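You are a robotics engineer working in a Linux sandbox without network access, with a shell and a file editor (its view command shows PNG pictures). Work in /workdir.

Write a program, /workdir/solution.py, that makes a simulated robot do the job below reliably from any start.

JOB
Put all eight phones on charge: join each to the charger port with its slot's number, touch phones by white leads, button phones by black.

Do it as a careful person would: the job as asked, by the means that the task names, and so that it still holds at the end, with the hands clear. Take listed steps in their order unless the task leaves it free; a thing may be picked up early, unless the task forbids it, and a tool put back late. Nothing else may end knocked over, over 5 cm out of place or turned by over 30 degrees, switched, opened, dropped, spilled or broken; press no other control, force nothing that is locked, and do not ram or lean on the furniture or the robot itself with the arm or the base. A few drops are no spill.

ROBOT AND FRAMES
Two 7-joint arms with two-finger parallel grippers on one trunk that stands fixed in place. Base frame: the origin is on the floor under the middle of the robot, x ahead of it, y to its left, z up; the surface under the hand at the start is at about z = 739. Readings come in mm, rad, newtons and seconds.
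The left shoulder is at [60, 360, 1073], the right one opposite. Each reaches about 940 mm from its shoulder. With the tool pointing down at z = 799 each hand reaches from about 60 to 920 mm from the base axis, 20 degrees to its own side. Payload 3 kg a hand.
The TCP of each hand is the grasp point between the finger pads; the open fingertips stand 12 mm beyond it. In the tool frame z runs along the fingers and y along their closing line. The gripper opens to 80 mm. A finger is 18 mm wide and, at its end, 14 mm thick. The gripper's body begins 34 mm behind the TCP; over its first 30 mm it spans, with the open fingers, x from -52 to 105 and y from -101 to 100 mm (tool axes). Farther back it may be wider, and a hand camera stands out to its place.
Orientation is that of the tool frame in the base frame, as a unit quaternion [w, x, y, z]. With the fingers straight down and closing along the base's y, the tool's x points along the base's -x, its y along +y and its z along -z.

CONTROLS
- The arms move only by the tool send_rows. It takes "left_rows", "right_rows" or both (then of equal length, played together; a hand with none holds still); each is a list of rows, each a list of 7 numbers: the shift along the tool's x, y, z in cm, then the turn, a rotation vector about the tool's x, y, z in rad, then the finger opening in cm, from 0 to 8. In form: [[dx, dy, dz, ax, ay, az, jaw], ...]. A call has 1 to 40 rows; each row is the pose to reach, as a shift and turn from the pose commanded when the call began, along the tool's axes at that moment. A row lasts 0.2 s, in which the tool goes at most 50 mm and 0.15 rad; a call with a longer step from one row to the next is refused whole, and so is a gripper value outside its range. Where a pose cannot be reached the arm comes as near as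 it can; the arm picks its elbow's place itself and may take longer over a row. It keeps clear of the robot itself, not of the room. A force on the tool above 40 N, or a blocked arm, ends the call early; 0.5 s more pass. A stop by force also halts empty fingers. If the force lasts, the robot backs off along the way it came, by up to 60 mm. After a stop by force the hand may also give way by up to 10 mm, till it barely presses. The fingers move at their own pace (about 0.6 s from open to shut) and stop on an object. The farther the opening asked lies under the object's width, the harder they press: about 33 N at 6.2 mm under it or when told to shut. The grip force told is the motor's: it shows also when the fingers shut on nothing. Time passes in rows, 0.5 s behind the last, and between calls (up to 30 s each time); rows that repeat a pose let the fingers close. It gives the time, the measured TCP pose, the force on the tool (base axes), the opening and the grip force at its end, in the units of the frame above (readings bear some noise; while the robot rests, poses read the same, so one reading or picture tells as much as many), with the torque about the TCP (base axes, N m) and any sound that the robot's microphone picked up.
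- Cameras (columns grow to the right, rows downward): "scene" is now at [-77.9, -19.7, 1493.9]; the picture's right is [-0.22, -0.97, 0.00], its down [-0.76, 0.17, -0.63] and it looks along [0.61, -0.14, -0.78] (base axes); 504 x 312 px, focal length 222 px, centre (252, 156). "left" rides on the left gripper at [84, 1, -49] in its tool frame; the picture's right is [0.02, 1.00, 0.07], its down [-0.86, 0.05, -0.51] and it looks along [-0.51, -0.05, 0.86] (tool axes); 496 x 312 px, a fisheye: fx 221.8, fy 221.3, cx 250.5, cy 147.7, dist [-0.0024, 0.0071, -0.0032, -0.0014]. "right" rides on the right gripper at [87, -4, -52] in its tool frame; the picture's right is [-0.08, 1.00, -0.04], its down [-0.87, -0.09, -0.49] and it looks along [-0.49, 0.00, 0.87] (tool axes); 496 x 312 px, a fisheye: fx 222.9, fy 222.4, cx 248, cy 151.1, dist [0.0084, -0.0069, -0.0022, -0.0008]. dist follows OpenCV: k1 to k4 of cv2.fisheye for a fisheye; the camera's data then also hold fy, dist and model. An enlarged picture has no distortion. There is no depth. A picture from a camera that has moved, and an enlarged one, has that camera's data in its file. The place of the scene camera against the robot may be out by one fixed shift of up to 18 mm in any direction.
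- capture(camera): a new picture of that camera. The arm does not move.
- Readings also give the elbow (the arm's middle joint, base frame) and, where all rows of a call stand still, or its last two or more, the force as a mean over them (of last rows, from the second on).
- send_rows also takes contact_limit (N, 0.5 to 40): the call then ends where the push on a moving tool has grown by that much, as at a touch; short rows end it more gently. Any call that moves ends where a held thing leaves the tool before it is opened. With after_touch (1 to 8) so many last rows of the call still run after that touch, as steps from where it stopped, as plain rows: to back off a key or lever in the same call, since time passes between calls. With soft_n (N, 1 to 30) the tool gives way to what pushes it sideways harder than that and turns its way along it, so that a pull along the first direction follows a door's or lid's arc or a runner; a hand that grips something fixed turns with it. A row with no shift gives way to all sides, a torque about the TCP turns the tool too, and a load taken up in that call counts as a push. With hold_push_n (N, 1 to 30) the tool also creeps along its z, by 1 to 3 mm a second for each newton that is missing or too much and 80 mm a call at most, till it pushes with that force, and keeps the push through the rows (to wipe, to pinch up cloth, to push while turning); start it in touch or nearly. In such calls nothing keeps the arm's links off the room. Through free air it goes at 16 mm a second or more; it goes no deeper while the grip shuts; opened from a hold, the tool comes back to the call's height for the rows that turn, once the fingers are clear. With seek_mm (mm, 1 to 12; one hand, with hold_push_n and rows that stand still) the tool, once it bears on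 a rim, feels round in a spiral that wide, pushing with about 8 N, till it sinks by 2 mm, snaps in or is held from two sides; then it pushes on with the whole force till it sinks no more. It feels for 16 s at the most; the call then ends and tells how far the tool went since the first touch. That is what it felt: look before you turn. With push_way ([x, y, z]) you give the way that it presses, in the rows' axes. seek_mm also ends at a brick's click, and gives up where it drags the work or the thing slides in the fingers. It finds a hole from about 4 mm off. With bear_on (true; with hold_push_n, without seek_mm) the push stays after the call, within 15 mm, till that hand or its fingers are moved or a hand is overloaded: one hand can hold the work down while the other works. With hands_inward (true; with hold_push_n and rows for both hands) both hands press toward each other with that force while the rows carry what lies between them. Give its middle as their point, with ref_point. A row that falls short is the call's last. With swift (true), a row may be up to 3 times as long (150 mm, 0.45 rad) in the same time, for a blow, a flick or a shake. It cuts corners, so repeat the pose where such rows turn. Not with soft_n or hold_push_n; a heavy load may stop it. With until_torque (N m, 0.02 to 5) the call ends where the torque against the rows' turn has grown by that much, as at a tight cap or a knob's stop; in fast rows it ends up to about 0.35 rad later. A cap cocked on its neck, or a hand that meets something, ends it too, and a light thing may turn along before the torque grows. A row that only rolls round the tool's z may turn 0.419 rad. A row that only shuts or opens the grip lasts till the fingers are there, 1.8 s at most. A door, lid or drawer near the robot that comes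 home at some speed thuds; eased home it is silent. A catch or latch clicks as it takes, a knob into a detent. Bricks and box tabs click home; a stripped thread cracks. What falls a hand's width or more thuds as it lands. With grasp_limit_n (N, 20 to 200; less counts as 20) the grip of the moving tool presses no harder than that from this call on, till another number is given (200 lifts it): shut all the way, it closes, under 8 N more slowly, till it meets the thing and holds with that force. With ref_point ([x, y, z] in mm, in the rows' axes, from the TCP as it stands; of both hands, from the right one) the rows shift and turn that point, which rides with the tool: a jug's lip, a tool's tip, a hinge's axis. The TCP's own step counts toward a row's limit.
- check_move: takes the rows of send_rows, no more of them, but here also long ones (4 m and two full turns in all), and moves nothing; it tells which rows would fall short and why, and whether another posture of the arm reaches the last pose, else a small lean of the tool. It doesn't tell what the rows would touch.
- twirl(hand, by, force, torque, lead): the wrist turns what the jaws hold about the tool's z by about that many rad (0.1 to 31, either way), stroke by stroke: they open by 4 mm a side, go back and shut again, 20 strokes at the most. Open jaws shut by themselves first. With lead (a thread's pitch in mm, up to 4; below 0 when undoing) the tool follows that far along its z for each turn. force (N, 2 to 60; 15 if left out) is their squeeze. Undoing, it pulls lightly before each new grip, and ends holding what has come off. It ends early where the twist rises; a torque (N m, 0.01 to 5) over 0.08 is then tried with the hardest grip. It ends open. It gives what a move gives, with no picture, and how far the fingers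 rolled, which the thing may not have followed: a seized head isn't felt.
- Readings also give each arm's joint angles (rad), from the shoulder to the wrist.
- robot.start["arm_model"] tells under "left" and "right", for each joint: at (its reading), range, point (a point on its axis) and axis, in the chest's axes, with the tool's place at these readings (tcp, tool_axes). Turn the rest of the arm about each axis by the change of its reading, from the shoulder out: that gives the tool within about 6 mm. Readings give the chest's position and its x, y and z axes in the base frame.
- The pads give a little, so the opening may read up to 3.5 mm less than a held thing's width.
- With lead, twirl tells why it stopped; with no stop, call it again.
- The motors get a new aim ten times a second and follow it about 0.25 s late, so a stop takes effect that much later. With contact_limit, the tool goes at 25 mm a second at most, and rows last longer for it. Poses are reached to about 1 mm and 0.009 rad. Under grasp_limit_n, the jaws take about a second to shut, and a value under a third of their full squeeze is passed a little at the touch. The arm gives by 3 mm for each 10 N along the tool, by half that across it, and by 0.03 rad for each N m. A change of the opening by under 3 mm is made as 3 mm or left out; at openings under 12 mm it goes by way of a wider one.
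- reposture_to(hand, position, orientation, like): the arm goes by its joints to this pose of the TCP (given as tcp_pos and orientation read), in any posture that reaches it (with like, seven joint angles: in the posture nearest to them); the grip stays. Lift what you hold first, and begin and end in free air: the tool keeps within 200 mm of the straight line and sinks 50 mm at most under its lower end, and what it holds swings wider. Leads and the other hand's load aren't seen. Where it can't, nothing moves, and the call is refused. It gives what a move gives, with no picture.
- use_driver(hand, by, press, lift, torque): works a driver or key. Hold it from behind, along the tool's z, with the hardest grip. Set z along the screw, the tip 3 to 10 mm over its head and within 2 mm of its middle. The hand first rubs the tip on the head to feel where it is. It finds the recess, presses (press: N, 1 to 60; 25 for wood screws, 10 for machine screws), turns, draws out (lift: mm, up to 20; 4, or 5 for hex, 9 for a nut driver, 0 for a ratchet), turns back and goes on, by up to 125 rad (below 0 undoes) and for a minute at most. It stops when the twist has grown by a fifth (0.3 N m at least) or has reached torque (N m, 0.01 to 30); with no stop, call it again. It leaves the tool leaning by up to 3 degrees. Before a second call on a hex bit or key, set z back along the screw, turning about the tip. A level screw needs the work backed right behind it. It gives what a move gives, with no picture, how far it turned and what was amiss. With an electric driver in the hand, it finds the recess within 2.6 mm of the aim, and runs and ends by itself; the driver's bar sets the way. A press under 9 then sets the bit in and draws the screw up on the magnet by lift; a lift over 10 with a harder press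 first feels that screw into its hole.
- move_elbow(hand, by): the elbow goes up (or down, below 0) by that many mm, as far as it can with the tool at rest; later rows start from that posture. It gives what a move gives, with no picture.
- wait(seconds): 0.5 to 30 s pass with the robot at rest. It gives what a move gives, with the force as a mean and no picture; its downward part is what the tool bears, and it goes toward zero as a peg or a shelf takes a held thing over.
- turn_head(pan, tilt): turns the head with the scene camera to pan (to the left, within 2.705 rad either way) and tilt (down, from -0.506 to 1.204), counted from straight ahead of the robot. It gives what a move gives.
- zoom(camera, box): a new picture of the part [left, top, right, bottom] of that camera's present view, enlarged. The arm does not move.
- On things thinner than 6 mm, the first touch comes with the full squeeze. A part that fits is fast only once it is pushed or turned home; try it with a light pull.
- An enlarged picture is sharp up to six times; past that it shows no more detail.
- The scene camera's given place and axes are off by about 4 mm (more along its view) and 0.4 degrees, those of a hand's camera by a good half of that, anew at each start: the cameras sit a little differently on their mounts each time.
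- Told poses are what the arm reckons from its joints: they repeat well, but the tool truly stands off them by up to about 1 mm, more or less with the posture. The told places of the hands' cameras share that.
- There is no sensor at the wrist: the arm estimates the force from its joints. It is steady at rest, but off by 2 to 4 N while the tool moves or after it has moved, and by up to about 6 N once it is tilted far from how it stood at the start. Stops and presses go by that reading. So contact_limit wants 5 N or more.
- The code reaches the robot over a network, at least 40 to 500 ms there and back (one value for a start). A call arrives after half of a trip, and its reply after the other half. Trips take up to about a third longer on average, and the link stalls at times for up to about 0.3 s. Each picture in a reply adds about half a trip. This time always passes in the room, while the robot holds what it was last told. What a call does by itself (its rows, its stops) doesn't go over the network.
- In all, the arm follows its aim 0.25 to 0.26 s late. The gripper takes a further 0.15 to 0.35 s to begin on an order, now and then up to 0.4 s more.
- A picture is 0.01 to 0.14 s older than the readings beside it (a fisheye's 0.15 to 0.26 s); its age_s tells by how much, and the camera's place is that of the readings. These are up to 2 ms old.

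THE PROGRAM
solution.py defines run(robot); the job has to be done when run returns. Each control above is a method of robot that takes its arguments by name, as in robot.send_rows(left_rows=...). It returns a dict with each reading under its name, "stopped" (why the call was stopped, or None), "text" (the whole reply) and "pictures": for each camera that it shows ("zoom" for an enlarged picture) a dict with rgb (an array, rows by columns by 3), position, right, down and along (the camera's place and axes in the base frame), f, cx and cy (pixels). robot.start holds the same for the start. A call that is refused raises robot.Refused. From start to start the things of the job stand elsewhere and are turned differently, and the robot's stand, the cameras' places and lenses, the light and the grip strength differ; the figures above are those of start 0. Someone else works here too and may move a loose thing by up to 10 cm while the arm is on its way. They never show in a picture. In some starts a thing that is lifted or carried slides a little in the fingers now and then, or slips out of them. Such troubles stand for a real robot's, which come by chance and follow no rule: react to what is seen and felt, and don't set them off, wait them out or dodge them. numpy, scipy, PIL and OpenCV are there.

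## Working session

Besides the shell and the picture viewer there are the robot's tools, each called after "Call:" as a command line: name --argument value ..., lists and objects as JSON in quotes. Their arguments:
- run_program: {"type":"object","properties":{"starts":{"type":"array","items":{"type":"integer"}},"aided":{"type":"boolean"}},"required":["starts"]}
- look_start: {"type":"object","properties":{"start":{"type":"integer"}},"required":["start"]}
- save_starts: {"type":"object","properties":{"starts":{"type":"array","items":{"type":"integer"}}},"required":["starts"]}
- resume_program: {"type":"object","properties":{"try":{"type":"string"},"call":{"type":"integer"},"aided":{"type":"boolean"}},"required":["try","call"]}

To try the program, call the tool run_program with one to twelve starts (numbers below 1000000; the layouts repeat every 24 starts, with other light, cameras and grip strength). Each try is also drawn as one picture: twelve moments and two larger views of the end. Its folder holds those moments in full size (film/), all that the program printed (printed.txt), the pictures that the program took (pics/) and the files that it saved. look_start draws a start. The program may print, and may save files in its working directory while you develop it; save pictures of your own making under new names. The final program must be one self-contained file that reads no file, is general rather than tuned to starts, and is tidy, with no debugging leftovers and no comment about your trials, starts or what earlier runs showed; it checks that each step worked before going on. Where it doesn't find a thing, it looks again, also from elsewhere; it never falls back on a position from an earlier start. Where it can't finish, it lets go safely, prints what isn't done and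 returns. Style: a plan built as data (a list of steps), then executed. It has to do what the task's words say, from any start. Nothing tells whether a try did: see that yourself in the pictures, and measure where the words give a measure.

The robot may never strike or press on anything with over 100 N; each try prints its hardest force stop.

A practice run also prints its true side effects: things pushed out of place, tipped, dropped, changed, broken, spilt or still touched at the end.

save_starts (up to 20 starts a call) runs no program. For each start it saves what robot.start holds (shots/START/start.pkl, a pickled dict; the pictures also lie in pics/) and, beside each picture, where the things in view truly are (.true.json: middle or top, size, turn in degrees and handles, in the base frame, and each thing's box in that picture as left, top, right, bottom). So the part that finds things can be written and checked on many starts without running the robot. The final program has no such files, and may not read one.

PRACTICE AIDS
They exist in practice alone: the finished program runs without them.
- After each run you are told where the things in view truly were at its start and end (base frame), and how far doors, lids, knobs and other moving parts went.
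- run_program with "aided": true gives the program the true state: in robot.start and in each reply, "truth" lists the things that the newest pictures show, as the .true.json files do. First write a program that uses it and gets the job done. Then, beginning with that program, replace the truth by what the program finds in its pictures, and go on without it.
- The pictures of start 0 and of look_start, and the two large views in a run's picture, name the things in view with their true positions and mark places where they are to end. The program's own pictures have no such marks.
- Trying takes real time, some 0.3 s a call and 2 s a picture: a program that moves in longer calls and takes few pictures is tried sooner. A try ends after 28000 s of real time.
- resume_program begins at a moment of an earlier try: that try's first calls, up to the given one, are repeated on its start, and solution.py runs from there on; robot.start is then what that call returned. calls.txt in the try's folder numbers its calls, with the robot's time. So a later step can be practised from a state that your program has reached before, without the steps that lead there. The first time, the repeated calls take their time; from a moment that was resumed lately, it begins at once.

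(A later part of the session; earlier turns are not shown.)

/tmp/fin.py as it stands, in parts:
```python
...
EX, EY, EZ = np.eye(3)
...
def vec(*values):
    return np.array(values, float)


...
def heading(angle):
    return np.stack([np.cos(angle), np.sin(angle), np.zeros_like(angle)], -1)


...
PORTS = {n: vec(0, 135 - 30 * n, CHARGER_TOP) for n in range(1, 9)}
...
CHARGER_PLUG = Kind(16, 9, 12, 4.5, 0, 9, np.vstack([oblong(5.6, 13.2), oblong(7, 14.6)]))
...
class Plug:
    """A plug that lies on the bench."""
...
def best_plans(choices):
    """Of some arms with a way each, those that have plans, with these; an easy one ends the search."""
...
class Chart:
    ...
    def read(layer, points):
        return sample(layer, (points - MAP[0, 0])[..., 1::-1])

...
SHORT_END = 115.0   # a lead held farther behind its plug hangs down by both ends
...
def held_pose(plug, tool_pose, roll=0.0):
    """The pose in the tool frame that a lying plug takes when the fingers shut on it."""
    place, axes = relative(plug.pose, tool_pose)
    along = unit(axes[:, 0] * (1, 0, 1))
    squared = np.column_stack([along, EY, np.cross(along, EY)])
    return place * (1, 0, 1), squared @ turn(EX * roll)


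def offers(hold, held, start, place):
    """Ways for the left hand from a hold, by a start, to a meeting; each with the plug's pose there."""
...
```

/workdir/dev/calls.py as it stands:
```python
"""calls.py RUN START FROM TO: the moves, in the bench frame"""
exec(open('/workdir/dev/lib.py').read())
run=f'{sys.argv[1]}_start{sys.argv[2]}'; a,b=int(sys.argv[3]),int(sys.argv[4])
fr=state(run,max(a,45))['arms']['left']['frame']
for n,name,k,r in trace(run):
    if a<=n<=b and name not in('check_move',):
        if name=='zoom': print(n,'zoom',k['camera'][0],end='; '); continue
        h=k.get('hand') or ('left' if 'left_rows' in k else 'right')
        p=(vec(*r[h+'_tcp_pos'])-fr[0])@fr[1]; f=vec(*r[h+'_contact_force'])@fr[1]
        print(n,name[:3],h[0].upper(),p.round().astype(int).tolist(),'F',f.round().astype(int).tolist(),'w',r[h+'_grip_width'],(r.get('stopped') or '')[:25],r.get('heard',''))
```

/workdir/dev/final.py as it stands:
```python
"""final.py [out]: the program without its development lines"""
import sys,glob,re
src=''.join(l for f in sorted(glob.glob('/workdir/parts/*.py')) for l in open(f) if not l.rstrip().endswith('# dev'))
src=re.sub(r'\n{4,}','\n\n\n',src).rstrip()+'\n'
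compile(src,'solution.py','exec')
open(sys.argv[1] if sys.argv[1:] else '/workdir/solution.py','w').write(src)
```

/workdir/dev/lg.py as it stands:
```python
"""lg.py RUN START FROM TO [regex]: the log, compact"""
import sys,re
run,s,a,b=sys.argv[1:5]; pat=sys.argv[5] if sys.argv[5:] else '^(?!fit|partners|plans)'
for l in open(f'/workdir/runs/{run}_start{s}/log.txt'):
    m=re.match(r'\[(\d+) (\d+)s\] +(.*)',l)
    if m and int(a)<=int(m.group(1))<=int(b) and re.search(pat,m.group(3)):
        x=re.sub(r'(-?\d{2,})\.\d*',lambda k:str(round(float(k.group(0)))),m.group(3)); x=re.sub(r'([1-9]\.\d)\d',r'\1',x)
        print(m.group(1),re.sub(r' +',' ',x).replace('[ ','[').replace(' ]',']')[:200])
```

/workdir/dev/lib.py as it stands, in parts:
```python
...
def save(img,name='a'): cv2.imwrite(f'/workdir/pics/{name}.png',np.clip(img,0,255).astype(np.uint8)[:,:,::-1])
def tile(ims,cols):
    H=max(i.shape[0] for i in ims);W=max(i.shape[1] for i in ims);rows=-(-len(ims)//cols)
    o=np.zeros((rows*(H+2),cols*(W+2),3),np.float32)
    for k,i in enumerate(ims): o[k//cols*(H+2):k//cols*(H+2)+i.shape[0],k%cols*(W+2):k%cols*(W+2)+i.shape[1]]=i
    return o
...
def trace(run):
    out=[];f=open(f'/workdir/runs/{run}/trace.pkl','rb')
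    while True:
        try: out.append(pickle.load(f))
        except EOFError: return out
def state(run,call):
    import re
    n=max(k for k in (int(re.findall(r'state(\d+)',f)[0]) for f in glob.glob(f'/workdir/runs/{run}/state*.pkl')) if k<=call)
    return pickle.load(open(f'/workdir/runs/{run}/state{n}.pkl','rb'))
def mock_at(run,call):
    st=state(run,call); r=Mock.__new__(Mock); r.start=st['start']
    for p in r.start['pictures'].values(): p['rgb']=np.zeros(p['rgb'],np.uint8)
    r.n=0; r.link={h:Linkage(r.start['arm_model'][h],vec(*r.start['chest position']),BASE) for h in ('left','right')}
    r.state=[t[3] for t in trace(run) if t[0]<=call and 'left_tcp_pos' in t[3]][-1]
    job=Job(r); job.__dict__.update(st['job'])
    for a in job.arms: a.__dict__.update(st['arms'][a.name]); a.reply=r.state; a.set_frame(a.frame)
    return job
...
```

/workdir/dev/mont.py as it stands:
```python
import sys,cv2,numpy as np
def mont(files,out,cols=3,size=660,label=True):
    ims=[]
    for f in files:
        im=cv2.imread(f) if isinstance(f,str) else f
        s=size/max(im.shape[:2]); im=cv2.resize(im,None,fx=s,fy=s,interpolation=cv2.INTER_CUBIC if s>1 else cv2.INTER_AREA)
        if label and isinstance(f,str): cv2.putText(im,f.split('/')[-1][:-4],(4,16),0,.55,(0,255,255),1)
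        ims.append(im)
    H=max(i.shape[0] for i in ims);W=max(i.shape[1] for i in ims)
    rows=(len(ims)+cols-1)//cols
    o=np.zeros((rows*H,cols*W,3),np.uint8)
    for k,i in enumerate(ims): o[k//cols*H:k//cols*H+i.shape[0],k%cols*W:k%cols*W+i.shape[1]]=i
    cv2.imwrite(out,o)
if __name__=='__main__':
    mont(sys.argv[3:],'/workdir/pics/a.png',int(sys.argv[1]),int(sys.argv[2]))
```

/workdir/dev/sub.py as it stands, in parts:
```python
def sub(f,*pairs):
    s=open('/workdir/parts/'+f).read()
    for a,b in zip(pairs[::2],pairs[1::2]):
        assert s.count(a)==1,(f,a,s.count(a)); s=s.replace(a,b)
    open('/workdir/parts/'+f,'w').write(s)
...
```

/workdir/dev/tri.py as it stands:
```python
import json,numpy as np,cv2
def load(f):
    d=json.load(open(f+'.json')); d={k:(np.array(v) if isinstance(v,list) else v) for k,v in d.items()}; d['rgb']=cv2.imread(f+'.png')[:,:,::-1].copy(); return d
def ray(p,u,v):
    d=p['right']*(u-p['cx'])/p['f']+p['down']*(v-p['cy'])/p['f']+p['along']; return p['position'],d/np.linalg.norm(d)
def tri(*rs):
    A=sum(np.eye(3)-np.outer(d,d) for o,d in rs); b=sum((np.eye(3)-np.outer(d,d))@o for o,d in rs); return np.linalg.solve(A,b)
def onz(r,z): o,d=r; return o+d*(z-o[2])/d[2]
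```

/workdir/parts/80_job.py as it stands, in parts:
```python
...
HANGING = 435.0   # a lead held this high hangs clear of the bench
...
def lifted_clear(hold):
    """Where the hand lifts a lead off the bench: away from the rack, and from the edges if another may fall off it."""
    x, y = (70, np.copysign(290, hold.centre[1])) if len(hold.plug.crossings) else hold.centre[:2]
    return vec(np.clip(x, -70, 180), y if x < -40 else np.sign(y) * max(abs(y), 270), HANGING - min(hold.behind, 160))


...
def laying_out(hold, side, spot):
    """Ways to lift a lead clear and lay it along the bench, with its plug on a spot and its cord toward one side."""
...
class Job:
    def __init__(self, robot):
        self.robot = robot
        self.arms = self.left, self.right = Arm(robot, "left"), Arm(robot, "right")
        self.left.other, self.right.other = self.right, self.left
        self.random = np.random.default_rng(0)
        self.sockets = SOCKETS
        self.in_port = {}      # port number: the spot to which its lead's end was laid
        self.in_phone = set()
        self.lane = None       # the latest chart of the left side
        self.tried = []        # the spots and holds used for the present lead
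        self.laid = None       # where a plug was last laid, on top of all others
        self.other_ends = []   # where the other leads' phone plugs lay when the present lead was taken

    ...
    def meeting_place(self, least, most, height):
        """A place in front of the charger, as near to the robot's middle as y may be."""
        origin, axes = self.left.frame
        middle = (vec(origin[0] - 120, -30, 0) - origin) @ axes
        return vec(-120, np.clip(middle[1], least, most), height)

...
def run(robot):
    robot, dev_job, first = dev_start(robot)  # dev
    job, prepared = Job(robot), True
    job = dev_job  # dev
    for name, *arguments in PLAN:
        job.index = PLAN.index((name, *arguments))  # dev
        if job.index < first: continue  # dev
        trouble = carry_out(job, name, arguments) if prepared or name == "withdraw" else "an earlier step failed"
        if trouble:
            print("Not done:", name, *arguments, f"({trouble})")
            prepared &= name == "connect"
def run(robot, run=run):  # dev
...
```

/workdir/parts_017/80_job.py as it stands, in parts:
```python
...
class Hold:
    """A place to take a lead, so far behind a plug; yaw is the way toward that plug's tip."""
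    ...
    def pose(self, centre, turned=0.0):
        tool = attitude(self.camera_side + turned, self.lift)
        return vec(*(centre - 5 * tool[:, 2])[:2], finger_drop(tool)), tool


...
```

```bash
cd /workdir && python dev/sum.py 053 101 106 | fold -w 250; python dev/lg.py 053 101 985 1060 | cut -c1-170 | grep -v -E "push|mouth|identify"; python dev/calls.py 053 101 1005 1022 | cut -c1-130
```

```text
101 (4884s): #8@42 C P #7@244 C P #6@419 m C2 P #5@659 m r C r P #4@888 C STOPPED@1018 HEARD@1018+ !1018:right arm met someth UNPLUG@1051+ !1058:END mmmm !1223:HOLD mmmmm !1432:READY mmm C ssss !1756:END m !1790:HOLD C s !1946:END m C ROLLED@2115 P #
3@2169 mm ROLLED@2273+ C !2378:HOLD REFUSED@2431 r !2492:NOGO !2549:HOLD P #2@2641 m C ROLLED@2806 P #1@2858 mm C ROLLED@3058 REFUSED@3067 P SHORT@3162 STOPPED@3184+
106 (4162s): #8@42 C P #7@216 C P #6@387 m C P #5@611 m C P #4@834 C P #3@1005 m C r !1237:NOGO HEARD@1253+ UNPLUG@1261+ !1270:END C !1410:END C !1550:END m !1591:MET m C P #2@1814 m C ROLLED@1976 REFUSED@1984 P #1@2029 mmmm ROLLED@2227+ C ss r P
994 plugs [(12, -94, 231, 123, 1, 0.98)]
994 free end [-94 231 2.9] 123 off [-6.3 16 2.9]
994 front 12 [-94 231 2.9] 123 [(0, 87), (0, 34), (0, 61), (0, 7), (0, 48)]
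997 reach left white 12 [-95 232 2.9] 123 hold -2.0 0 -0.10 to [-98 184 248]
1002 lies white 12 0.98 is 12 0.49 0.59 [-94 229 1.3] [121 10 27]
1002 lies white 12 0.98 is 12 0.48 0.50 [-94 229 1.4] [123 21 20]
1006 touch 0.67 [0.29 0.13 1.2]
1008 closed left 12 11 44 [0.08 0.21 0.5]
1016 offered [-120 109 230] 11 [-0.29 0.1 0.89 2.5 1.3 1.2 -1.5]
1018 STOPPED reposture_to stopped (left hand): the held thing left the tool; the commanded pose is now the measured one
1018 HEARD reposture_to thud
1018 SETBACK the right arm met something on its way
1018 PUT DOWN left 11 [-88 215 0.]
1026 setback the right arm met something on its way
1026 STEP connect 4
1032 plugs []
1040 plugs [(16, 214, 123, -111, -27, 0.91), (12, 251, 107, -111, -4, 0.97)]
1051 plugs [(16, 40, -266, 86, -2, 0.97), (16, 187, -211, 100, 16, 0.97), (12, 82, -268, 84, -3, 0.98), (12, 228, -204, 96, -55, 0.97)]
1051 UNPLUG
1056 closed right None 3.7 44 [0.25 -0.47 0.2]
1057 HEARD send_rows pop
1058 SETBACK the lead's free end could not be taken
1058 PUT DOWN right 3.7 [-85 120 0.]
1005 sen L [-95, 231, 17] F [2, 1, 0] w 21.3  
1006 sen L [-95, 231, 13] F [0, 0, 1] w 21.3 stopped in row 15 (left h 
1007 sen L [-95, 231, 14] F [0, 0, 1] w 21.3  
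1008 sen L [-95, 231, 14] F [0, 0, 0] w 11.4  
1009 sen L [-95, 231, 113] F [0, -1, 0] w 11.4  
1010 rep L [-95, 230, 113] F [0, 0, 0] w 11.4  
1011 rep L [-103, 190, 152] F [0, 1, 0] w 11.4  
1012 rep L [-112, 150, 191] F [2, 1, 0] w 11.4  
1013 rep L [-120, 110, 230] F [1, 0, -1] w 11.4  
1014 rep L [-119, 112, 231] F [0, 1, 2] w 11.4  
1015 rep L [-118, 116, 233] F [-1, 0, 0] w 11.4  
1016 rep L [-115, 121, 233] F [0, 0, 1] w 11.4  
1017 rep R [-131, 76, 400] F [3, 3, -1] w 79.9  
1018 rep R [-125, 47, 235] F [1, 2, 0] w 79.9 stopped (left hand): the  thud
1019 rep R [-145, 45, 463] F [1, 2, -1] w 79.9  
1020 rep R [-8, -495, 447] F [-1, -1, 0] w 79.9  
1021 rep L [-129, 121, 253] F [0, 1, 1] w 0.0  
1022 sen L [-129, 121, 253] F [0, 1, 1] w 0.0  
```

```bash
cd /workdir; for a in "103 1658 1697" "98 1688 1720" "96 2070 2098"; do set -- $a; python dev/calls.py 053 $1 $2 $3 | cut -c1-90 | grep -v -E " rep | che "; python dev/lg.py 053 $1 $2 $3 'pressed|setback' | cut -c1-100; echo; done
```

```text
1664 pressed 4.3 [-1.6 -0.67 1.5] 7.2
1670 setback the plug does not feel home
1677 pressed 3.1 [2.5 -0.95 1.3] 11
1683 setback the plug does not feel home
1693 pressed -0.67 [5.1 1.1 25] 8.4

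1689 sen R [-50, -105, 196] F [0, -1, -3] w 15.0  
1690 sen R [-25, -105, 81] F [0, 1, 1] w 15.0  
1691 sen R [-1, -104, 76] F [-7, -1, 0] w 14.5  
1692 sen R [0, -105, 77] F [-5, -1, 0] w 11.0 stopped in row 3 (right h 
1693 sen R [-1, -105, 77] F [-3, -1, -1] w 11.2 stopped in row 1 (right h 
1694 sen R [0, -105, 77] F [-3, 0, -2] w 6.8  
1695 sen R [-1, -105, 77] F [-2, -3, 0] w 15.0  
1696 sen R [-28, -105, 79] F [1, 0, -1] w 15.2  
1697 sen R [-27, -105, 79] F [1, 0, -1] w 80.0  
1698 sen R [-54, -95, 212] F [0, -1, -1] w 80.0  
1699 sen R [-58, -95, 309] F [2, -1, -4] w 80.0  
1701 sen R [-50, -105, 196] F [-1, 1, -1] w 15.0  
1702 sen R [-25, -105, 81] F [1, -1, 0] w 15.0  
1703 sen R [0, -105, 76] F [-6, -3, -3] w 15.0  
1704 sen R [0, -105, 76] F [-4, -2, -2] w 8.2 stopped in row 4 (right h 
1705 sen R [1, -106, 70] F [-2, -1, 10] w 7.5  
1706 sen R [1, -107, 69] F [-3, -3, 11] w 7.8  
1707 sen R [1, -107, 69] F [-4, -3, 14] w 7.5  
1708 sen R [1, -107, 69] F [-3, -1, 20] w 7.5  
1709 sen R [1, -107, 69] F [-3, -1, 22] w 7.5  
1710 sen R [1, -107, 69] F [-4, -2, 24] w 7.5  
1711 sen R [1, -106, 71] F [-3, -2, -1] w 7.2 stopped in row 4 (right h 
1712 sen R [0, -106, 71] F [-4, -1, -3] w 15.2  
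1713 sen R [-28, -106, 70] F [1, 0, -2] w 15.2  
1714 sen R [-28, -105, 71] F [1, 0, -1] w 79.5  
1715 sen R [-41, -100, 124] F [0, 3, -3] w 79.5 stopped in row 11 (right  
1716 sen R [12, -122, 135] F [-2, -1, -2] w 12.0  
1717 sen R [3, -117, 270] F [-2, -2, -3] w 12.0  
1718 sen R [-56, -95, 301] F [0, -1, -1] w 12.0  
1720 sen R [-49, -75, 196] F [0, -1, -1] w 15.0  
1693 pressed 7.7 [1.6 0.31 -0.6] 11
1699 setback the plug does not feel home
1710 pressed -0.38 [0.58 -0.17 26] 7.5

2070 sen R [-50, 75, 196] F [-1, -1, -2] w 14.8  
2071 sen R [-25, 75, 80] F [-2, 0, -1] w 14.8  
2072 sen R [0, 75, 76] F [-5, 1, -3] w 14.8  
2073 sen R [1, 76, 77] F [-4, 1, -5] w 6.4 stopped in row 3 (right h 
2074 sen R [1, 75, 74] F [-3, 1, 19] w 6.3  
2075 sen R [1, 75, 74] F [-3, 1, 22] w 6.2  
2076 sen R [1, 75, 75] F [-3, 1, -2] w 6.7  
2077 sen R [1, 75, 75] F [-3, 1, -2] w 14.6  
2078 sen R [-27, 74, 75] F [1, 0, 0] w 14.7  
2079 sen R [-27, 74, 75] F [1, 0, 0] w 79.5  
2080 sen R [-54, 84, 209] F [-1, 0, -2] w 79.5  
2081 sen R [-58, 85, 305] F [-1, -1, -2] w 79.5  
2083 sen R [-49, 75, 196] F [-1, 0, -1] w 15.4  
2084 sen R [-25, 75, 81] F [-1, -1, 0] w 15.4  
2085 sen R [0, 75, 75] F [-4, -1, -4] w 15.3  
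2086 sen R [0, 75, 76] F [-2, -2, -3] w 6.7  
2087 sen R [0, 75, 70] F [-3, 0, 9] w 7.1  
2088 sen R [0, 75, 70] F [-4, -1, 15] w 7.1  
2089 sen R [0, 74, 70] F [-4, 1, 17] w 7.3  
2090 sen R [0, 75, 69] F [-5, 1, 20] w 7.4  
2091 sen R [0, 75, 69] F [-4, 2, 23] w 7.6  
2092 sen R [0, 75, 71] F [-3, 1, -2] w 7.1 stopped in row 3 (right h 
2093 sen R [0, 76, 71] F [-3, 1, -2] w 15.0  
2094 sen R [-28, 75, 71] F [0, -1, -1] w 15.3  
2095 sen R [-28, 75, 71] F [-1, -1, -1] w 79.9  
2096 sen R [-54, 85, 205] F [1, -2, -2] w 79.9  
2097 sen R [-58, 85, 301] F [-1, 0, -2] w 79.9  
2098 sen R [-58, 85, 301] F [0, 0, -3] w 0.0  
2075 pressed 4.6 [1.3 0.05 27] 6.2
2081 setback the plug does not feel home
2091 pressed 0.20 [-1.7 3.4 26] 7.6
Traceback (most recent call last):
  File "/workdir/dev/calls.py", line 9, in <module>
    p=(vec(*r[h+'_tcp_pos'])-fr[0])@fr[1]; f=vec(*r[h+'_contact_force'])@fr[1]
            ~^^^^^^^^^^^^^^
KeyError: 'right_tcp_pos'
```

```bash
cd /workdir && cat > /tmp/t.py <<'E'
exec(open('/workdir/dev/lib.py').read())
import re
for s in range(96,108):
    run=f'053_start{s}'; T=trace(run); fr=state(run,100)['arms']['right']['frame']
    log=open(f'/workdir/runs/{run}/log.txt').read()
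    seats=[int(x) for x in re.findall(r'\[(\d+) \d+s\] SEATED 16',log)]
    sec=int(re.findall(r'\[(\d+) \d+s\] STEP secure 8',log)[0])
    hist={n:[] for n in PORTS}
    for c,nm,k,r in T:
        for t in r.get('truth') or []:
            if t['name']=='charger plug':
                p=(vec(*t['centre'])-fr[0])@fr[1]
                for n in PORTS:
                    if np.linalg.norm((p-PORTS[n])[:2])<6 and 30<p[2]<48: hist[n].append((c,p[2]))
    base=np.median([h[-1][1] for h in hist.values() if h]); out=[]
    for n,h in hist.items():
        if not h: continue
        i0=next((i for i,(c,z) in enumerate(h) if z<base+0.7),0); ev=[]; lc,lz=h[i0]
        for c,z in h[i0:]:
            if abs(z-lz)>0.7: ev.append(f'{lc}-{c}:{z-base:+.1f}'); lz=z
            lc=c
        if ev: out.append(f'#{n} '+' '.join(ev))
    print(s,'sec@',sec,'|',' ; '.join(out))
E
python /tmp/t.py | cut -c1-400
```

```text
96 sec@ 1942 | #2 2072-2073:+0.5 ; #3 2032-2033:+0.5 2057-2058:-0.5 ; #4 1195-1196:+0.5 2042-2043:-0.5 2047-2048:+0.5 ; #6 822-823:+0.5 ; #7 1975-1976:+0.5 1993-1994:-0.5 ; #8 676-677:+0.5 1977-1978:-0.5
97 sec@ 1782 | 
98 sec@ 1657 | #3 1310-1311:+1.0 1795-1796:+0.0 ; #4 1088-1089:+1.0 1777-1778:+0.0 1784-1785:+1.0 ; #6 513-514:+1.0 ; #8 1691-1692:+1.0 1707-1708:+0.0
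99 sec@ 1810 | #1 1748-1749:+2.0 1965-1966:+1.0 1969-1970:+0.0 ; #2 1712-1713:+1.0 1947-1948:+0.0 ; #3 1420-1421:+1.0 1930-1931:+0.0 ; #4 1197-1198:+1.0 1913-1914:+0.0 1920-1921:+1.0 ; #8 1843-1844:+1.0 1845-1846:+0.0
100 sec@ 1649 | #2 1560-1561:+1.0 1791-1792:+0.0 1793-1794:+1.0
101 sec@ 3115 | #1 3024-3025:+0.0 ; #3 2322-2323:-1.0 2326-2327:+0.0 3250-3251:-1.0 3253-3254:+0.0 ; #4 969-970:-1.0 974-975:+1.0 1056-1616:+6.0 1616-1617:+5.0 1617-1618:+4.0 1618-1619:+1.0 1619-1620:-1.0 1659-1660:+0.0 1754-1864:+6.0 1864-1865:+4.0 1865-1866:+1.0 1866-1867:+0.0 1944-2070:+5.0 2070-2071:+4.0 2071-2072:+2.0 2072-2073:-1.0 2077-2078:+0.0 3231-3232:-1.0 ; #8 3155-3156:-1.0 3156-3157:
102 sec@ 1752 | #2 1663-1664:+1.0 1888-1889:+0.0 ; #3 1406-1407:+1.0 1869-1870:+0.0 ; #4 1187-1188:+1.0 1853-1854:+0.0 ; #7 552-553:+1.0 ; #8 1785-1786:+1.0
103 sec@ 1628 | #1 1812-1813:-1.0 ; #2 1528-1529:+0.0 ; #6 508-509:+0.0 ; #7 294-295:+0.0
104 sec@ 2335 | #4 1055-1195:+7.0 1195-1196:+5.0 1196-1197:+4.0 1197-1198:+3.0 1198-1199:+0.0 2418-2419:+1.0 2438-2439:+0.0 ; #7 2396-2397:+1.0
105 sec@ 1717 | #1 1607-1608:+2.0 1867-1868:+0.0 ; #2 1574-1575:+1.0 1849-1850:+0.0
106 sec@ 2445 | #3 1268-1358:+6.0 1358-1359:+5.0 1359-1360:+3.0 1360-1361:+2.0 1361-1362:+0.0 1408-1499:+6.0 1499-1500:+5.0 1500-1501:+4.0 1501-1502:+2.0 1502-1503:+0.0 1548-1720:+6.0 1720-1721:+5.0 1721-1722:+4.0 1722-1723:+2.0 1723-1724:+0.0
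107 sec@ 1880 | #1 1776-1777:+2.0 2037-2038:+1.0 2038-2039:+0.0 ; #2 1742-1743:+1.0 2018-2019:+0.0 2026-2027:+1.0 ; #4 1359-1360:+1.0 1985-1986:+0.0 ; #7 520-521:+1.0 ; #8 1914-1915:+1.0 1918-1919:+0.0
```

```bash
cd /workdir && python dev/lg.py 053 106 1180 1600 'reach|closed|STOP|HEARD|SETB|plugs|free end|far end|partners|ASKEW|no snap|PUT|RESIGHT' | cut -c1-150; echo; python dev/lg.py 053 101 1058 1950 'reach|closed|STOP|HEARD|SETB|plugs \[\(|free end|far end|partners|PUT|front' | cut -c1-150 | head -100
```

```text
1181 RESIGHT [4.6 0.11 7.7]
1184 RESIGHT [-2.8 0.75 1.5]
1192 no snap, sunk -1.7 -1.7 [0.09 -0.36 1.7]
1202 RESIGHT [-4.4 -0.07 0.36]
1205 RESIGHT [0. 0. 0.]
1208 RESIGHT [-4.1 0.25 -0.13]
1227 no snap, sunk 15 15 [-1.7 -0.2 -15]
1234 ASKEW [151 -43 163] 0.53
1237 SETBACK the plug does not go in
1237 PUT DOWN right 12 [-88 245 0.]
1253 HEARD reposture_to thud
1261 plugs [(12, -64, 11, 112, 44, 0.78)]
1261 free end [-64 11 7.1] 112 off [24 -234 7.1]
1268 closed right None 3.7 28 [0.2 0.1 -1.3]
1269 HEARD send_rows pop
1270 SETBACK the lead's free end could not be taken
1270 PUT DOWN right 3.7 [-85 120 0.]
1283 setback the lead's free end could not be taken
1293 plugs [(16, -71, 100, -91, -3, 0.89), (12, -53, 8, -8, -36, 0.91)]
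1293 partners [-71 100] [0.56]
1293 far end [-100 193 0.]
1296 reach left white 16 [-71 98 5.2] -91 hold -2.0 0 -0.10 to [-98 95 452]
1307 closed left 16 15 28 [-1.1 -1.1 1.8]
1326 closed right 16 15 28 [-0.79 0.32 1.]
1385 plugs []
1392 plugs []
1403 plugs [(16, 129, -215, 87, 29, 0.96), (16, 63, -238, 91, -6, 0.96), (12, 170, -217, 89, 15, 0.97), (12, 82, -246, 89, -5, 0.96)]
1403 partners [129 -215] [0.89, 0.67]
1403 partners [63 -238] [0.49, 0.84]
1408 closed right None 7.0 3.1 [1. -0.22 1.1]
1409 HEARD send_rows pop
1410 SETBACK the lead's free end could not be taken
1410 PUT DOWN right 3.8 [-85 120 0.]
1423 setback the lead's free end could not be taken
1433 plugs [(16, -95, 95, -17, 9, 0.91), (12, -59, 83, -94, -84, 0.86)]
1433 partners [-95 95] [0.0]
1433 far end [-88 245 0.]
1436 reach left white 16 [-93 94 6.4] -17 hold -2.0 0 -0.10 to [-99 94 452]
1447 closed left 16 15 28 [-1.2 -1.1 1.8]
1466 closed right 16 15 28 [-0.41 -0.69 -0.5]
1526 plugs []
1532 plugs []
1543 plugs [(16, 129, -215, 87, 29, 0.96), (16, 63, -238, 91, -6, 0.96), (12, 169, -217, 90, 14, 0.97), (12, 82, -246, 89, -5, 0.96)]
1543 partners [129 -215] [0.9, 0.63]
1543 partners [63 -238] [0.49, 0.84]
1548 closed right None 4.1 28 [-0.18 0.8 -1.2]
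1549 HEARD send_rows pop
1550 SETBACK the lead's free end could not be taken
1550 PUT DOWN right 3.8 [-85 120 0.]
1563 setback the lead's free end could not be taken
1571 plugs []
1583 plugs [(16, 63, -237, 92, 6, 0.96), (16, 129, -214, 87, -1, 0.96), (12, 171, -217, 86, -4, 0.97), (12, 83, -246, 90, 4, 0.97)]
1586 reach right white 16 [129 -225 8.3] 87 hold 11 3.1 0 to [-85 199 12]
1591 SETBACK the fingers met something above the bench

1058 SETBACK the lead's free end could not be taken
1058 PUT DOWN right 3.7 [-85 120 0.]
1071 setback the lead's free end could not be taken
1081 plugs [(16, -71, 100, 73, -29, 0.87), (12, -70, -58, -74, 0, 0.94)]
1081 partners [-71 100] [0.91]
1081 far end [-100 163 0.]
1081 front 16 [-71 100 5.9] 73 [(96, 5), (90, 5), (96, 9), (96, 9), (102, 9)]
1084 reach left white 16 [-74 89 5.9] 73 hold 11 0 0 to [-85 161 12]
1095 closed left None 15 44 [1.1 0.53 1.2]
1125 plugs [(16, -94, 159, -89, 31, 0.89), (12, -108, 335, 97, 2, 0.97)]
1125 partners [-94 159] [1.0]
1125 far end [-60 215 0.]
1125 front 16 [-94 159 6.4] -89 [(55, 18), (55, 21), (49, 33), (49, 33), (43, 41)]
1128 reach left white 16 [-94 170 6.4] -89 hold 11 0 0 to [-85 221 12]
1139 closed left None 15 44 [-0.39 0.76 -0.3]
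1165 plugs [(16, -86, 206, -98, 34, 0.89), (12, -104, 328, 119, 4, 0.96)]
1165 partners [-86 206] [1.0]
1165 far end [-115 111 0.]
1165 front 16 [-86 206 6.7] -98 [(20, 41), (22, 40), (18, 40), (18, 40), (15, 42)]
1168 reach left white 16 [-85 217 6.7] -98 hold 11 0 0 to [-85 41 12]
1179 closed left None 15 44 [0.21 -0.08 0.4]
1204 plugs [(12, -112, 253, 91, 1, 0.97)]
1214 plugs [(16, 215, 122, -112, 4, 0.96), (16, -94, 42, -54, -20, 0.81), (12, 254, 107, -110, 5, 0.97), (12, -110, 253, 89, 5, 0.93)]
1214 partners [-94 42] [0.0, 0.97]
1214 far end [-115 111 0.]
1214 front 16 [-94 42 6.3] -54 [(118, 3), (116, 16), (128, 13), (128, 13), (137, 9)]
1214 partners [215 122] [0.9, 0.28]
1214 far end [-115 111 0.]
1214 front 16 [215 122 6.1] -112 [(0, -25), (0, -30), (0, -26), (0, -26), (0, -34)]
1217 reach left white 16 [-144 60 6.3] 98 hold 80 3.1 0 to [0. 275 12]
1223 closed left None 0.00 34 [-0.51 0.04 0.3]
1223 SETBACK the fingers do not hold what they should
1237 plugs [(16, -99, 45, -52, -14, 0.83), (12, -112, 253, 90, 2, 0.98)]
1237 partners [-99 45] [1.0]
1237 far end [-115 111 0.]
1237 front 16 [-99 45 4.5] -52 [(150, 4), (140, 16), (146, 14), (146, 14), (145, 13)]
1242 reach right white 16 [-105 54 4.5] -52 hold 11 0 0 to [0. 226 12]
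1253 closed right None 15 44 [0.02 0.71 -0.5]
1283 plugs [(16, -13, 209, -112, 0, 0.89), (12, -21, 356, 102, 0, 0.95)]
1283 partners [-13 209] [0.91]
1283 far end [-115 111 0.]
1283 front 16 [-13 209 7.1] -112 [(11, -10), (12, -9), (8, -5), (8, -5), (5, -4)]
1286 reach left white 16 [-8.5 219 7.1] -112 hold 11 3.1 -0.45 to [-115 163 15]
1297 closed left None 15 44 [-0.17 0.59 1.3]
1323 plugs [(16, -124, 160, -82, -4, 0.86), (12, -124, 354, 89, -17, 0.96)]
1323 partners [-124 160] [1.0]
1323 far end [-115 111 0.]
1323 front 16 [-124 160 5.6] -82 [(114, 27), (117, 31), (109, 43), (109, 43), (102, 53)]
1325 reach left white 16 [-158 185 5.6] 65 hold 72 3.1 0 to [-50 275 12]
1331 closed left None 2.0 44 [1.0 -1.1 0.8]
1360 plugs [(16, -108, 270, 144, -32, 0.84), (12, -41, 344, 77, 2, 0.95)]
1360 partners [-108 270] [0.8]
1360 far end [-115 111 0.]
1360 front 16 [-108 270 5.7] 144 [(110, 86), (110, 76), (107, 97), (107, 52), (104, 84)]
1362 reach left white 16 [-99 264 5.7] 144 hold 11 0 0 to [-50 226 12]
1373 closed left None 15 44 [-0.32 0.17 1.]
1401 plugs [(16, -60, 206, -111, -5, 0.89), (12, -74, 339, 119, 2, 0.96)]
1401 partners [-60 206] [1.0]
1401 far end [-115 111 0.]
1401 front 16 [-60 206 6.8] -111 [(17, 15), (19, 14), (15, 15), (15, 15), (12, 15)]
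1404 reach left white 16 [-56 216 6.8] -111 hold 11 0 0 to [-85 161 12]
1415 closed left None 15 44 [0.47 0.25 0.5]
1432 SETBACK no white lead could be laid ready
1441 plugs [(16, -93, 156, -90, 31, 0.88), (12, -109, 335, 104, 0, 0.97)]
1441 partners [-93 156] [1.0]
1441 far end [-115 111 0.]
1441 front 16 [-93 156 6.2] -90 [(66, 17), (69, 19), (60, 30), (60, 30), (53, 39)]
1443 reach left white 16 [-122 189 6.2] 48 hold 72 3.1 0 to [-85 150 12]
1449 closed left None 2.0 44 [-0.23 0.28 0.6]
1480 plugs [(16, -134, 183, -171, -32, 0.77), (12, -94, 314, 94, 1, 0.97)]
1480 partners [-134 183] [1.0]
1480 far end [-115 111 0.]
1480 front 16 [-134 183 5.6] -171 [(119, 79), (122, 64), (118, 61), (118, 47), (116, 47)]
1482 reach left white 16 [-114 132 5.6] -164 hold 216 0.00 0 to [-85 230 12]
1488 closed left None 1.8 44 [1.1 -0.08 0.]
1515 plugs [(16, -86, 156, 77, 3, 0.95), (12, -101, 152, -71, 6, 0.76)]
1525 plugs [(16, 215, 122, -112, 4, 0.97), (16, -84, 158, 77, -9, 0.95), (12, 254, 106, -110, 3, 0.97), (12, -101, 153, -73, 6, 0.74)]
1525 partners [215 122] [0.89, 0.31]
1525 far end [-115 85 0.]
1525 front 16 [215 122 6.4] -112 [(0, -24), (0, -30), (0, -26), (0, -26), (0, -34)]
1530 reach left white 16 [257 214 6.4] 180 hold 214 0 -0.25 to [-1.3 370 14]
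1552 plugs [(16, 85, 263, -54, 2, 0.95), (16, -84, 158, 75, 3, 0.95), (12, 170, 300, -41, -22, 0.97), (12, -101, 152, -71, 6, 0.75)]
1552 partners [85 263] [0.98, 0.48]
1552 far end [-115 85 0.]
1552 front 16 [85 263 6.5] -54 [(0, -9), (0, 27), (0, 23), (0, 40), (0, 43)]
1555 reach left white 16 [87 261 6.5] -54 hold -2.5 3.1 0 to [-94 177 456]
1566 closed left 16 15 44 [0.38 1.1 0.]
1584 closed right 16 15 44 [3.9 1.0 -0.4]
1647 plugs [(16, -84, 158, 75, 3, 0.95), (12, -117, 112, 125, -2, 0.98), (12, -101, 152, -71, 5, 0.74)]
1647 partners [-84 158] [0.58, 0.88]
1647 free end [-117 112 5.7] 125 off [-1.6 27 5.7]
1647 front 12 [-117 112 5.7] 125 [(29, 32), (25, 27), (33, 18), (33, 13), (41, 10)]
1650 reach left white 12 [-91 71 5.7] 119 hold 48 3.1 0 to [-74 247 12]
1656 closed left None 1.1 44 [1.6 0.59 0.7]
1675 plugs [(16, -83, 165, 72, 2, 0.93), (12, -75, 258, 92, 5, 0.88), (12, -103, 150, -79, 2, 0.76)]
1675 partners [-83 165] [0.81, 0.96]
1675 free end [-75 258 7.4] 92 off [16 -34 7.4]
1675 front 12 [-75 258 7.4] 92 [(79, 74), (78, 53), (79, 52), (79, 33), (84, 41)]
1678 reach left white 12 [-74 210 7.4] 92 hold 48 0.00 0 to [-74 247 12]
1684 closed left None 1.1 44 [0.13 0.62 0.7]
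```

```bash
cd /workdir && cat dev/ch.py; cat > /tmp/t.py <<'E'
exec(open('/workdir/dev/lib.py').read())
ims=[]
for s,cs in ((101,(1081,1125,1283,1401)),(106,(1261,1293,1385,1526))):
    for c in cs:
        f=max((f for f in glob.glob(f'/workdir/runs/053_start{s}/chartL*.png') if int(f[-8:-4])<=c),key=lambda f:int(f[-8:-4]))
        im=cv2.imread(f)[:,:,::-1][250:540,130:620].copy(); cv2.putText(im,f'{s}:{c}',(4,14),0,.5,(255,255,0),1); ims.append(im)
save(tile(ims,3))
for run,cs in (('053_start106',((1255,1261),(1330,1392),(1470,1532))),):
    fr=state(run,100)['arms']['left']['frame']
    for a,b in cs:
      last=None
      for c,n,k,r in trace(run):
        if a<=c<=b and r.get('truth'):
            for t in r['truth']:
                p=(vec(*t['centre'])-fr[0])@fr[1]
                if t['name']=='phone plug' and p[0]<60 and p[1]>-150 and (last is None or np.linalg.norm(p-last)>15): last=p; print(c,p.round(),end=' ')
      print()
E
python /tmp/t.py | cut -c1-600
```

```text
"""ch.py RUN COLS SCALE start:call ...: the latest charts up to these calls"""
import sys,glob,cv2,numpy as np
run,cols,sc=sys.argv[1],int(sys.argv[2]),float(sys.argv[3]); ims=[]
for a in sys.argv[4:]:
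    s,cs=a.split(':')
    for c in cs.split(','):
        f=[f for f in sorted(glob.glob(f'/workdir/runs/{run}_start{s}/chart*.png'),key=lambda f:f[-8:]) if int(f[-8:-4])<=int(c)][-1]
        im=cv2.imread(f); left=f[-9]!='R'
        im=im[10:540,50:600] if left else im[10:540,440:990]
        im=cv2.resize((255*(im/255.)**0.7).astype(np.uint8),None,fx=sc,fy=sc,interpolation=cv2.INTER_AREA); cv2.putText(im,f'{s}:{int(f[-8:-4])}',(4,14),0,.5,(0,255,255),1); ims.append(im)
H,W=ims[0].shape[:2]; o=np.zeros((-(-len(ims)//cols)*(H+2),cols*(W+2),3),np.uint8)
for k,i in enumerate(ims): o[k//cols*(H+2):k//cols*(H+2)+H,k%cols*(W+2):k%cols*(W+2)+W]=i
cv2.imwrite('/workdir/pics/a.png',o)
1255 [-59.  -1.   8.] 
1330 [-89.   1. 218.] 1331 [-97. -19. 220.] 1333 [-93.   3. 234.] 1334 [-116.  175.  233.] 1336 [-120.  210.  227.] 1337 [-120.  225.  130.] 1338 [-66. 138.  66.] 1339 [-49. 113.   8.] 
1470 [-105.   -4.  243.] 1471 [-110.  -23.  243.] 1473 [-109.    5.  246.] 1474 [-112.  149.  247.] 1476 [-114.  240.  252.] 1477 [-116.  265.  247.] 1478 [-114.  278.  148.] 1479 [-76. 188.  88.] 1480 [-53.  98.  18.] 1481 [-54. 135.  12.] 1483 [-48. 121.  12.] 
```

View /workdir/pics/a.png

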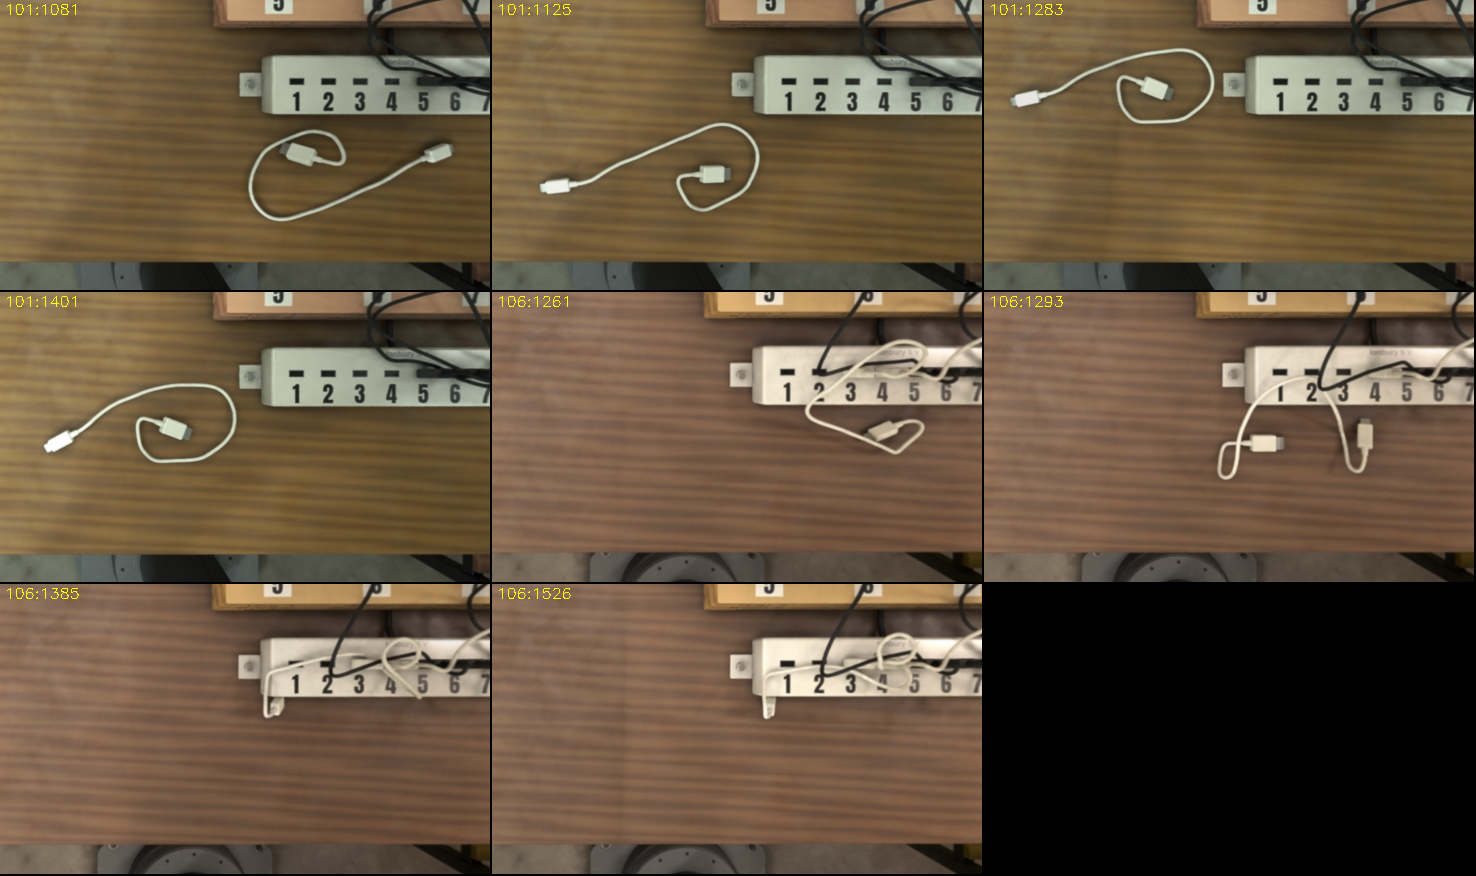

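```bash
cd /workdir && cat > /tmp/e.py <<'E'
exec(open('/workdir/dev/sub.py').read())
sub('80_job.py','''    """Where the hand lifts a lead off the bench: away from the rack, and from the edges if another may fall off it."""
    x, y = (70, np.copysign(290, hold.centre[1])) if len(hold.plug.crossings) else hold.centre[:2]
    return vec(np.clip(x, -70, 180), y if x < -40 else np.sign(y) * max(abs(y), 270), HANGING - min(hold.behind, 160))
''','''    """Where the hand lifts a lead off the bench: away from the rack, and from the edges that a lead could fall over."""
    x, y = hold.centre[:2]
    if len(hold.plug.crossings) or abs(y) > 270 and x < 70:
        x, y = 70, np.copysign(290, y)
    elif x > -40:
        y = np.sign(y) * np.clip(abs(y), 270, 320)
    return vec(np.clip(x, -70, 180), y, HANGING - min(hold.behind, 160))
''')
E
python /tmp/e.py; cat > /tmp/t.py <<'E'
exec(open('/workdir/dev/lib.py').read())
import re
def note(*a): pass
new=lifted_clear
def old(hold):
    x,y=hold.centre[:2]; return vec(np.clip(x, -70, 180), y if x < -40 else np.sign(y) * max(abs(y), 270), HANGING - min(hold.behind, 160))
cases=[]
for d in sorted(glob.glob('/workdir/runs/047_start*/log.txt')+glob.glob('/workdir/runs/053_start*/log.txt')):
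    L=open(d).read().split('\n')
    for l,n in zip(L,L[1:]):
        m=re.match(r'\[(\d+) \d+s\] reach (\w+) (\w+) ([\d.]+) \[(.*?)\] (\S+) hold (\S+) (\S+) (\S+) to \[(.*?)\]',l)
        if not m: continue
        c=vec(*map(float,m[5].split())); to=vec(*map(float,m[10].split()))
        if abs(c[1])>270 and (c[0]<70 or abs(c[1])>320) and 'drag' not in n and m[4]=='16':
            cases.append((d.split('/')[-2],int(m[1]),m[2],m[3],c,np.radians(float(m[6])),float(m[7]),float(m[8]),float(m[9]),to,'move_lead' in n))
print(len(cases))
t0=time.time()
for run,call,hand,col,c,yaw,behind,skew,lift,to,move in cases[int(sys.argv[1])::2]:
    if time.time()-t0>200: break
    job=mock_at(run,call); arm=job.left if hand=='left' else job.right
    plug=Plug(CHARGER_PLUG,col,c+behind*heading(yaw),yaw); hold=Hold(plug,behind,c,yaw,skew,lift,25); res=[]
    for f in (old,new):
        lifted_clear=f; side=1 if c[1]>-60 else -1
        if move: ways=list(laying_out(hold,side,(to-side*(140 if behind>SHORT_END else min(behind,60))*EY)*(1,1,0)))
        else: ways=[w for w,_ in islice(offers(hold,held_pose(plug,hold.pose()),f(hold),job.meeting_place(20,200,HANGING)),4)]
        p=best_plans((arm,w) for w in ways); res.append(round(float(p[0][3][0]),2) if p else None)
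    print(run[9:],call,hand[0],c[:2].round(),behind,'move' if move else 'take',res,flush=True)
E
(OMP_NUM_THREADS=1 python /tmp/t.py 0 > /tmp/o0 2>&1 &  OMP_NUM_THREADS=1 python /tmp/t.py 1 > /tmp/o1 2>&1; wait); cat /tmp/o0 /tmp/o1 | cut -c1-100 | head -90
```

```text
37
84 639 r [ -12. -284.] 88.0 move [0.18, 0.2]
85 1310 r [  48. -285.] 11.0 move [0.1, 0.09]
87 107 l [-130.  272.] -2.0 take [1.14, 1.13]
89 695 r [-137. -274.] 11.0 move [1.24, 1.49]
90 624 r [  43. -346.] 272.0 move [0.21, 0.49]
90 1245 r [ 145. -340.] 48.0 move [0.23, 0.2]
91 1552 r [ 147. -322.] 11.0 move [0.08, 0.08]
93 623 r [  55. -391.] 80.0 move [0.08, 0.08]
95 225 l [-55. 278.] 48.0 move [0.59, 0.57]
101 443 r [-106. -314.] 11.0 move [1.24, 1.27]
101 2661 r [  40. -276.] 11.0 move [0.23, 0.29]
102 442 r [-157. -308.] 80.0 move [1.28, 1.3]
104 1690 r [ 108. -322.] 11.0 move [0.32, 0.32]
106 631 r [-132. -286.] 11.0 move [0.15, 0.2]
107 404 r [-134. -274.] 11.0 move [0.21, 0.22]
96 1129 l [ 38. 325.] -2.0 take [0.11, 0.11]
96 1554 r [-138. -417.] 11.0 move [0.68, 0.71]
98 403 r [ -68. -350.] 48.0 move [0.21, 0.21]
99 1560 r [  80. -372.] 11.0 move [0.16, 0.11]
37
85 673 r [  67. -377.] 104.0 move [0.2, 0.15]
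86 883 l [ 42. 421.] 184.0 move [0.37, 0.38]
88 845 l [ 60. 302.] 56.0 move [0.05, 0.05]
89 934 l [129. 405.] 224.0 move [0.91, 0.78]
90 1031 r [ 65. 275.] 56.0 move [0.06, 0.06]
91 1130 l [ 71. 362.] -2.0 take [0.09, 0.1]
92 1446 r [  39. -284.] 11.0 move [0.51, 0.53]
94 225 l [-115.  292.] -2.0 take [0.15, 0.14]
100 412 r [-105. -310.] 11.0 move [0.25, 0.26]
101 2180 l [143. 367.] 11.0 move [0.18, 0.17]
101 2907 r [  87. -358.] 11.0 move [0.16, 0.19]
103 55 l [-123.  287.] -2.0 take [0.36, 0.39]
105 1460 r [  71. -371.] 11.0 move [0.12, 0.11]
106 1835 r [  60. -341.] 104.0 move [0.25, 0.25]
107 1239 l [ 71. 370.] -2.0 take [0.12, 0.12]
96 1340 r [ -42. -406.] 216.0 move [0.5, 0.41]
97 239 l [  4. 405.] 216.0 move [0.23, 0.19]
98 621 r [ -81. -304.] 11.0 move [0.27, 0.28]
```

```bash
cd /workdir && cat > /tmp/e.py <<'E'
exec(open('/workdir/dev/sub.py').read())
sub('80_job.py','''prepared &= name == "connect"''','''prepared &= name in ("connect", "secure")''')
E
python /tmp/e.py; rm -rf parts_054; cp -r parts parts_054; python dev/final.py; python dev/chk.py solution.py; wc -l solution.py; awk 'length>120' solution.py | head; grep -n -i -E "dev\b|truth|note\(|pickle|open\(|start [0-9]|trial" solution.py | head; grep -n "#" solution.py | grep -v -- "-----" | cut -c1-150; tail -32 solution.py; python -c "import solution"
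```

```text
2081 lines; longest 120
2081 solution.py
153:            box((302, -2000, 0), (900, 2000, 2000)),    # wall
154:            box((265, -50, 180), (900, 50, 300)),       # wall outlet
155:            box((-200, 448, 0), (900, 2000, 25)),       # the neighbour's mat
156:            box((150, 500, 0), (900, 2000, 330)),       # the neighbour's board
157:            box((-400, -2000, 0), (900, -540, 90))]     # things on the next table
163:FOLD = BODY + SLEEVE + CORD / 2   # a cord keeps a bend this far behind a plug's front
196:    crossings: tuple = ()   # how far behind it other leads lie on its cord
327:        self.keen = False   # whether faint edges count nearly as much as strong ones
468:    lifts: bool = True   # or else it stays on the bench, and its ending is all of it
482:        self.sight_errors = [0 * EZ], [0 * EZ]   # how far off the camera has seen sockets, and ports
1136:SHORT_END = 115.0   # a lead held farther behind its plug hangs down by both ends
1138:# Turn and lift of a hand that takes a plug by its front and leaves the rest of it to the other hand.
1141:# Turn, opening and drawback of a hand that takes a cord.
1316:SLANT = 0.6   # of the right hand's fingers against the plug, so that its cord passes the gripper
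1403:FINGER_CORNER = vec(9, 0, 12)   # the lowest edge of the slanted fingers
1439:        self.mouth_shows = True   # whether the side view last showed the mouth in its place
1690:HANGING = 435.0   # a lead held this high hangs clear of the bench
1746:            aloft.insert(1, raised(aloft[0], min(220, 550 - high[2])))   # out of any loop that leans on it
1793:        self.in_port = {}      # port number: the spot to which its lead's end was laid
1795:        self.lane = None       # the latest chart of the left side
1796:        self.tried = []        # the spots and holds used for the present lead
1797:        self.laid = None       # where a plug was last laid, on top of all others
1798:        self.other_ends = []   # where the other leads' phone plugs lay when the present lead was taken

    def withdraw(self):
        for arm in self.arms:
            arm.park()


PLAN = [("clear_view",), ("find_station",), ("calibrate",),
        *(("connect", number) for number in range(8, 0, -1)),
        *(("secure", number) for number in range(8, 0, -1)),
        ("withdraw",)]
TRIES = 9


def carry_out(job, name, arguments):
    """Try a step a few times; returns what kept it from working, if anything did."""
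    trouble = None
    for _ in range(TRIES):
        try:
            getattr(job, name)(*arguments)
            return None
        except (Setback, job.robot.Refused) as setback:
            trouble = setback
    return trouble


def run(robot):
    job, prepared = Job(robot), True
    for name, *arguments in PLAN:
        trouble = carry_out(job, name, arguments) if prepared or name == "withdraw" else "an earlier step failed"
        if trouble:
            print("Not done:", name, *arguments, f"({trouble})")
            prepared &= name in ("connect", "secure")
```

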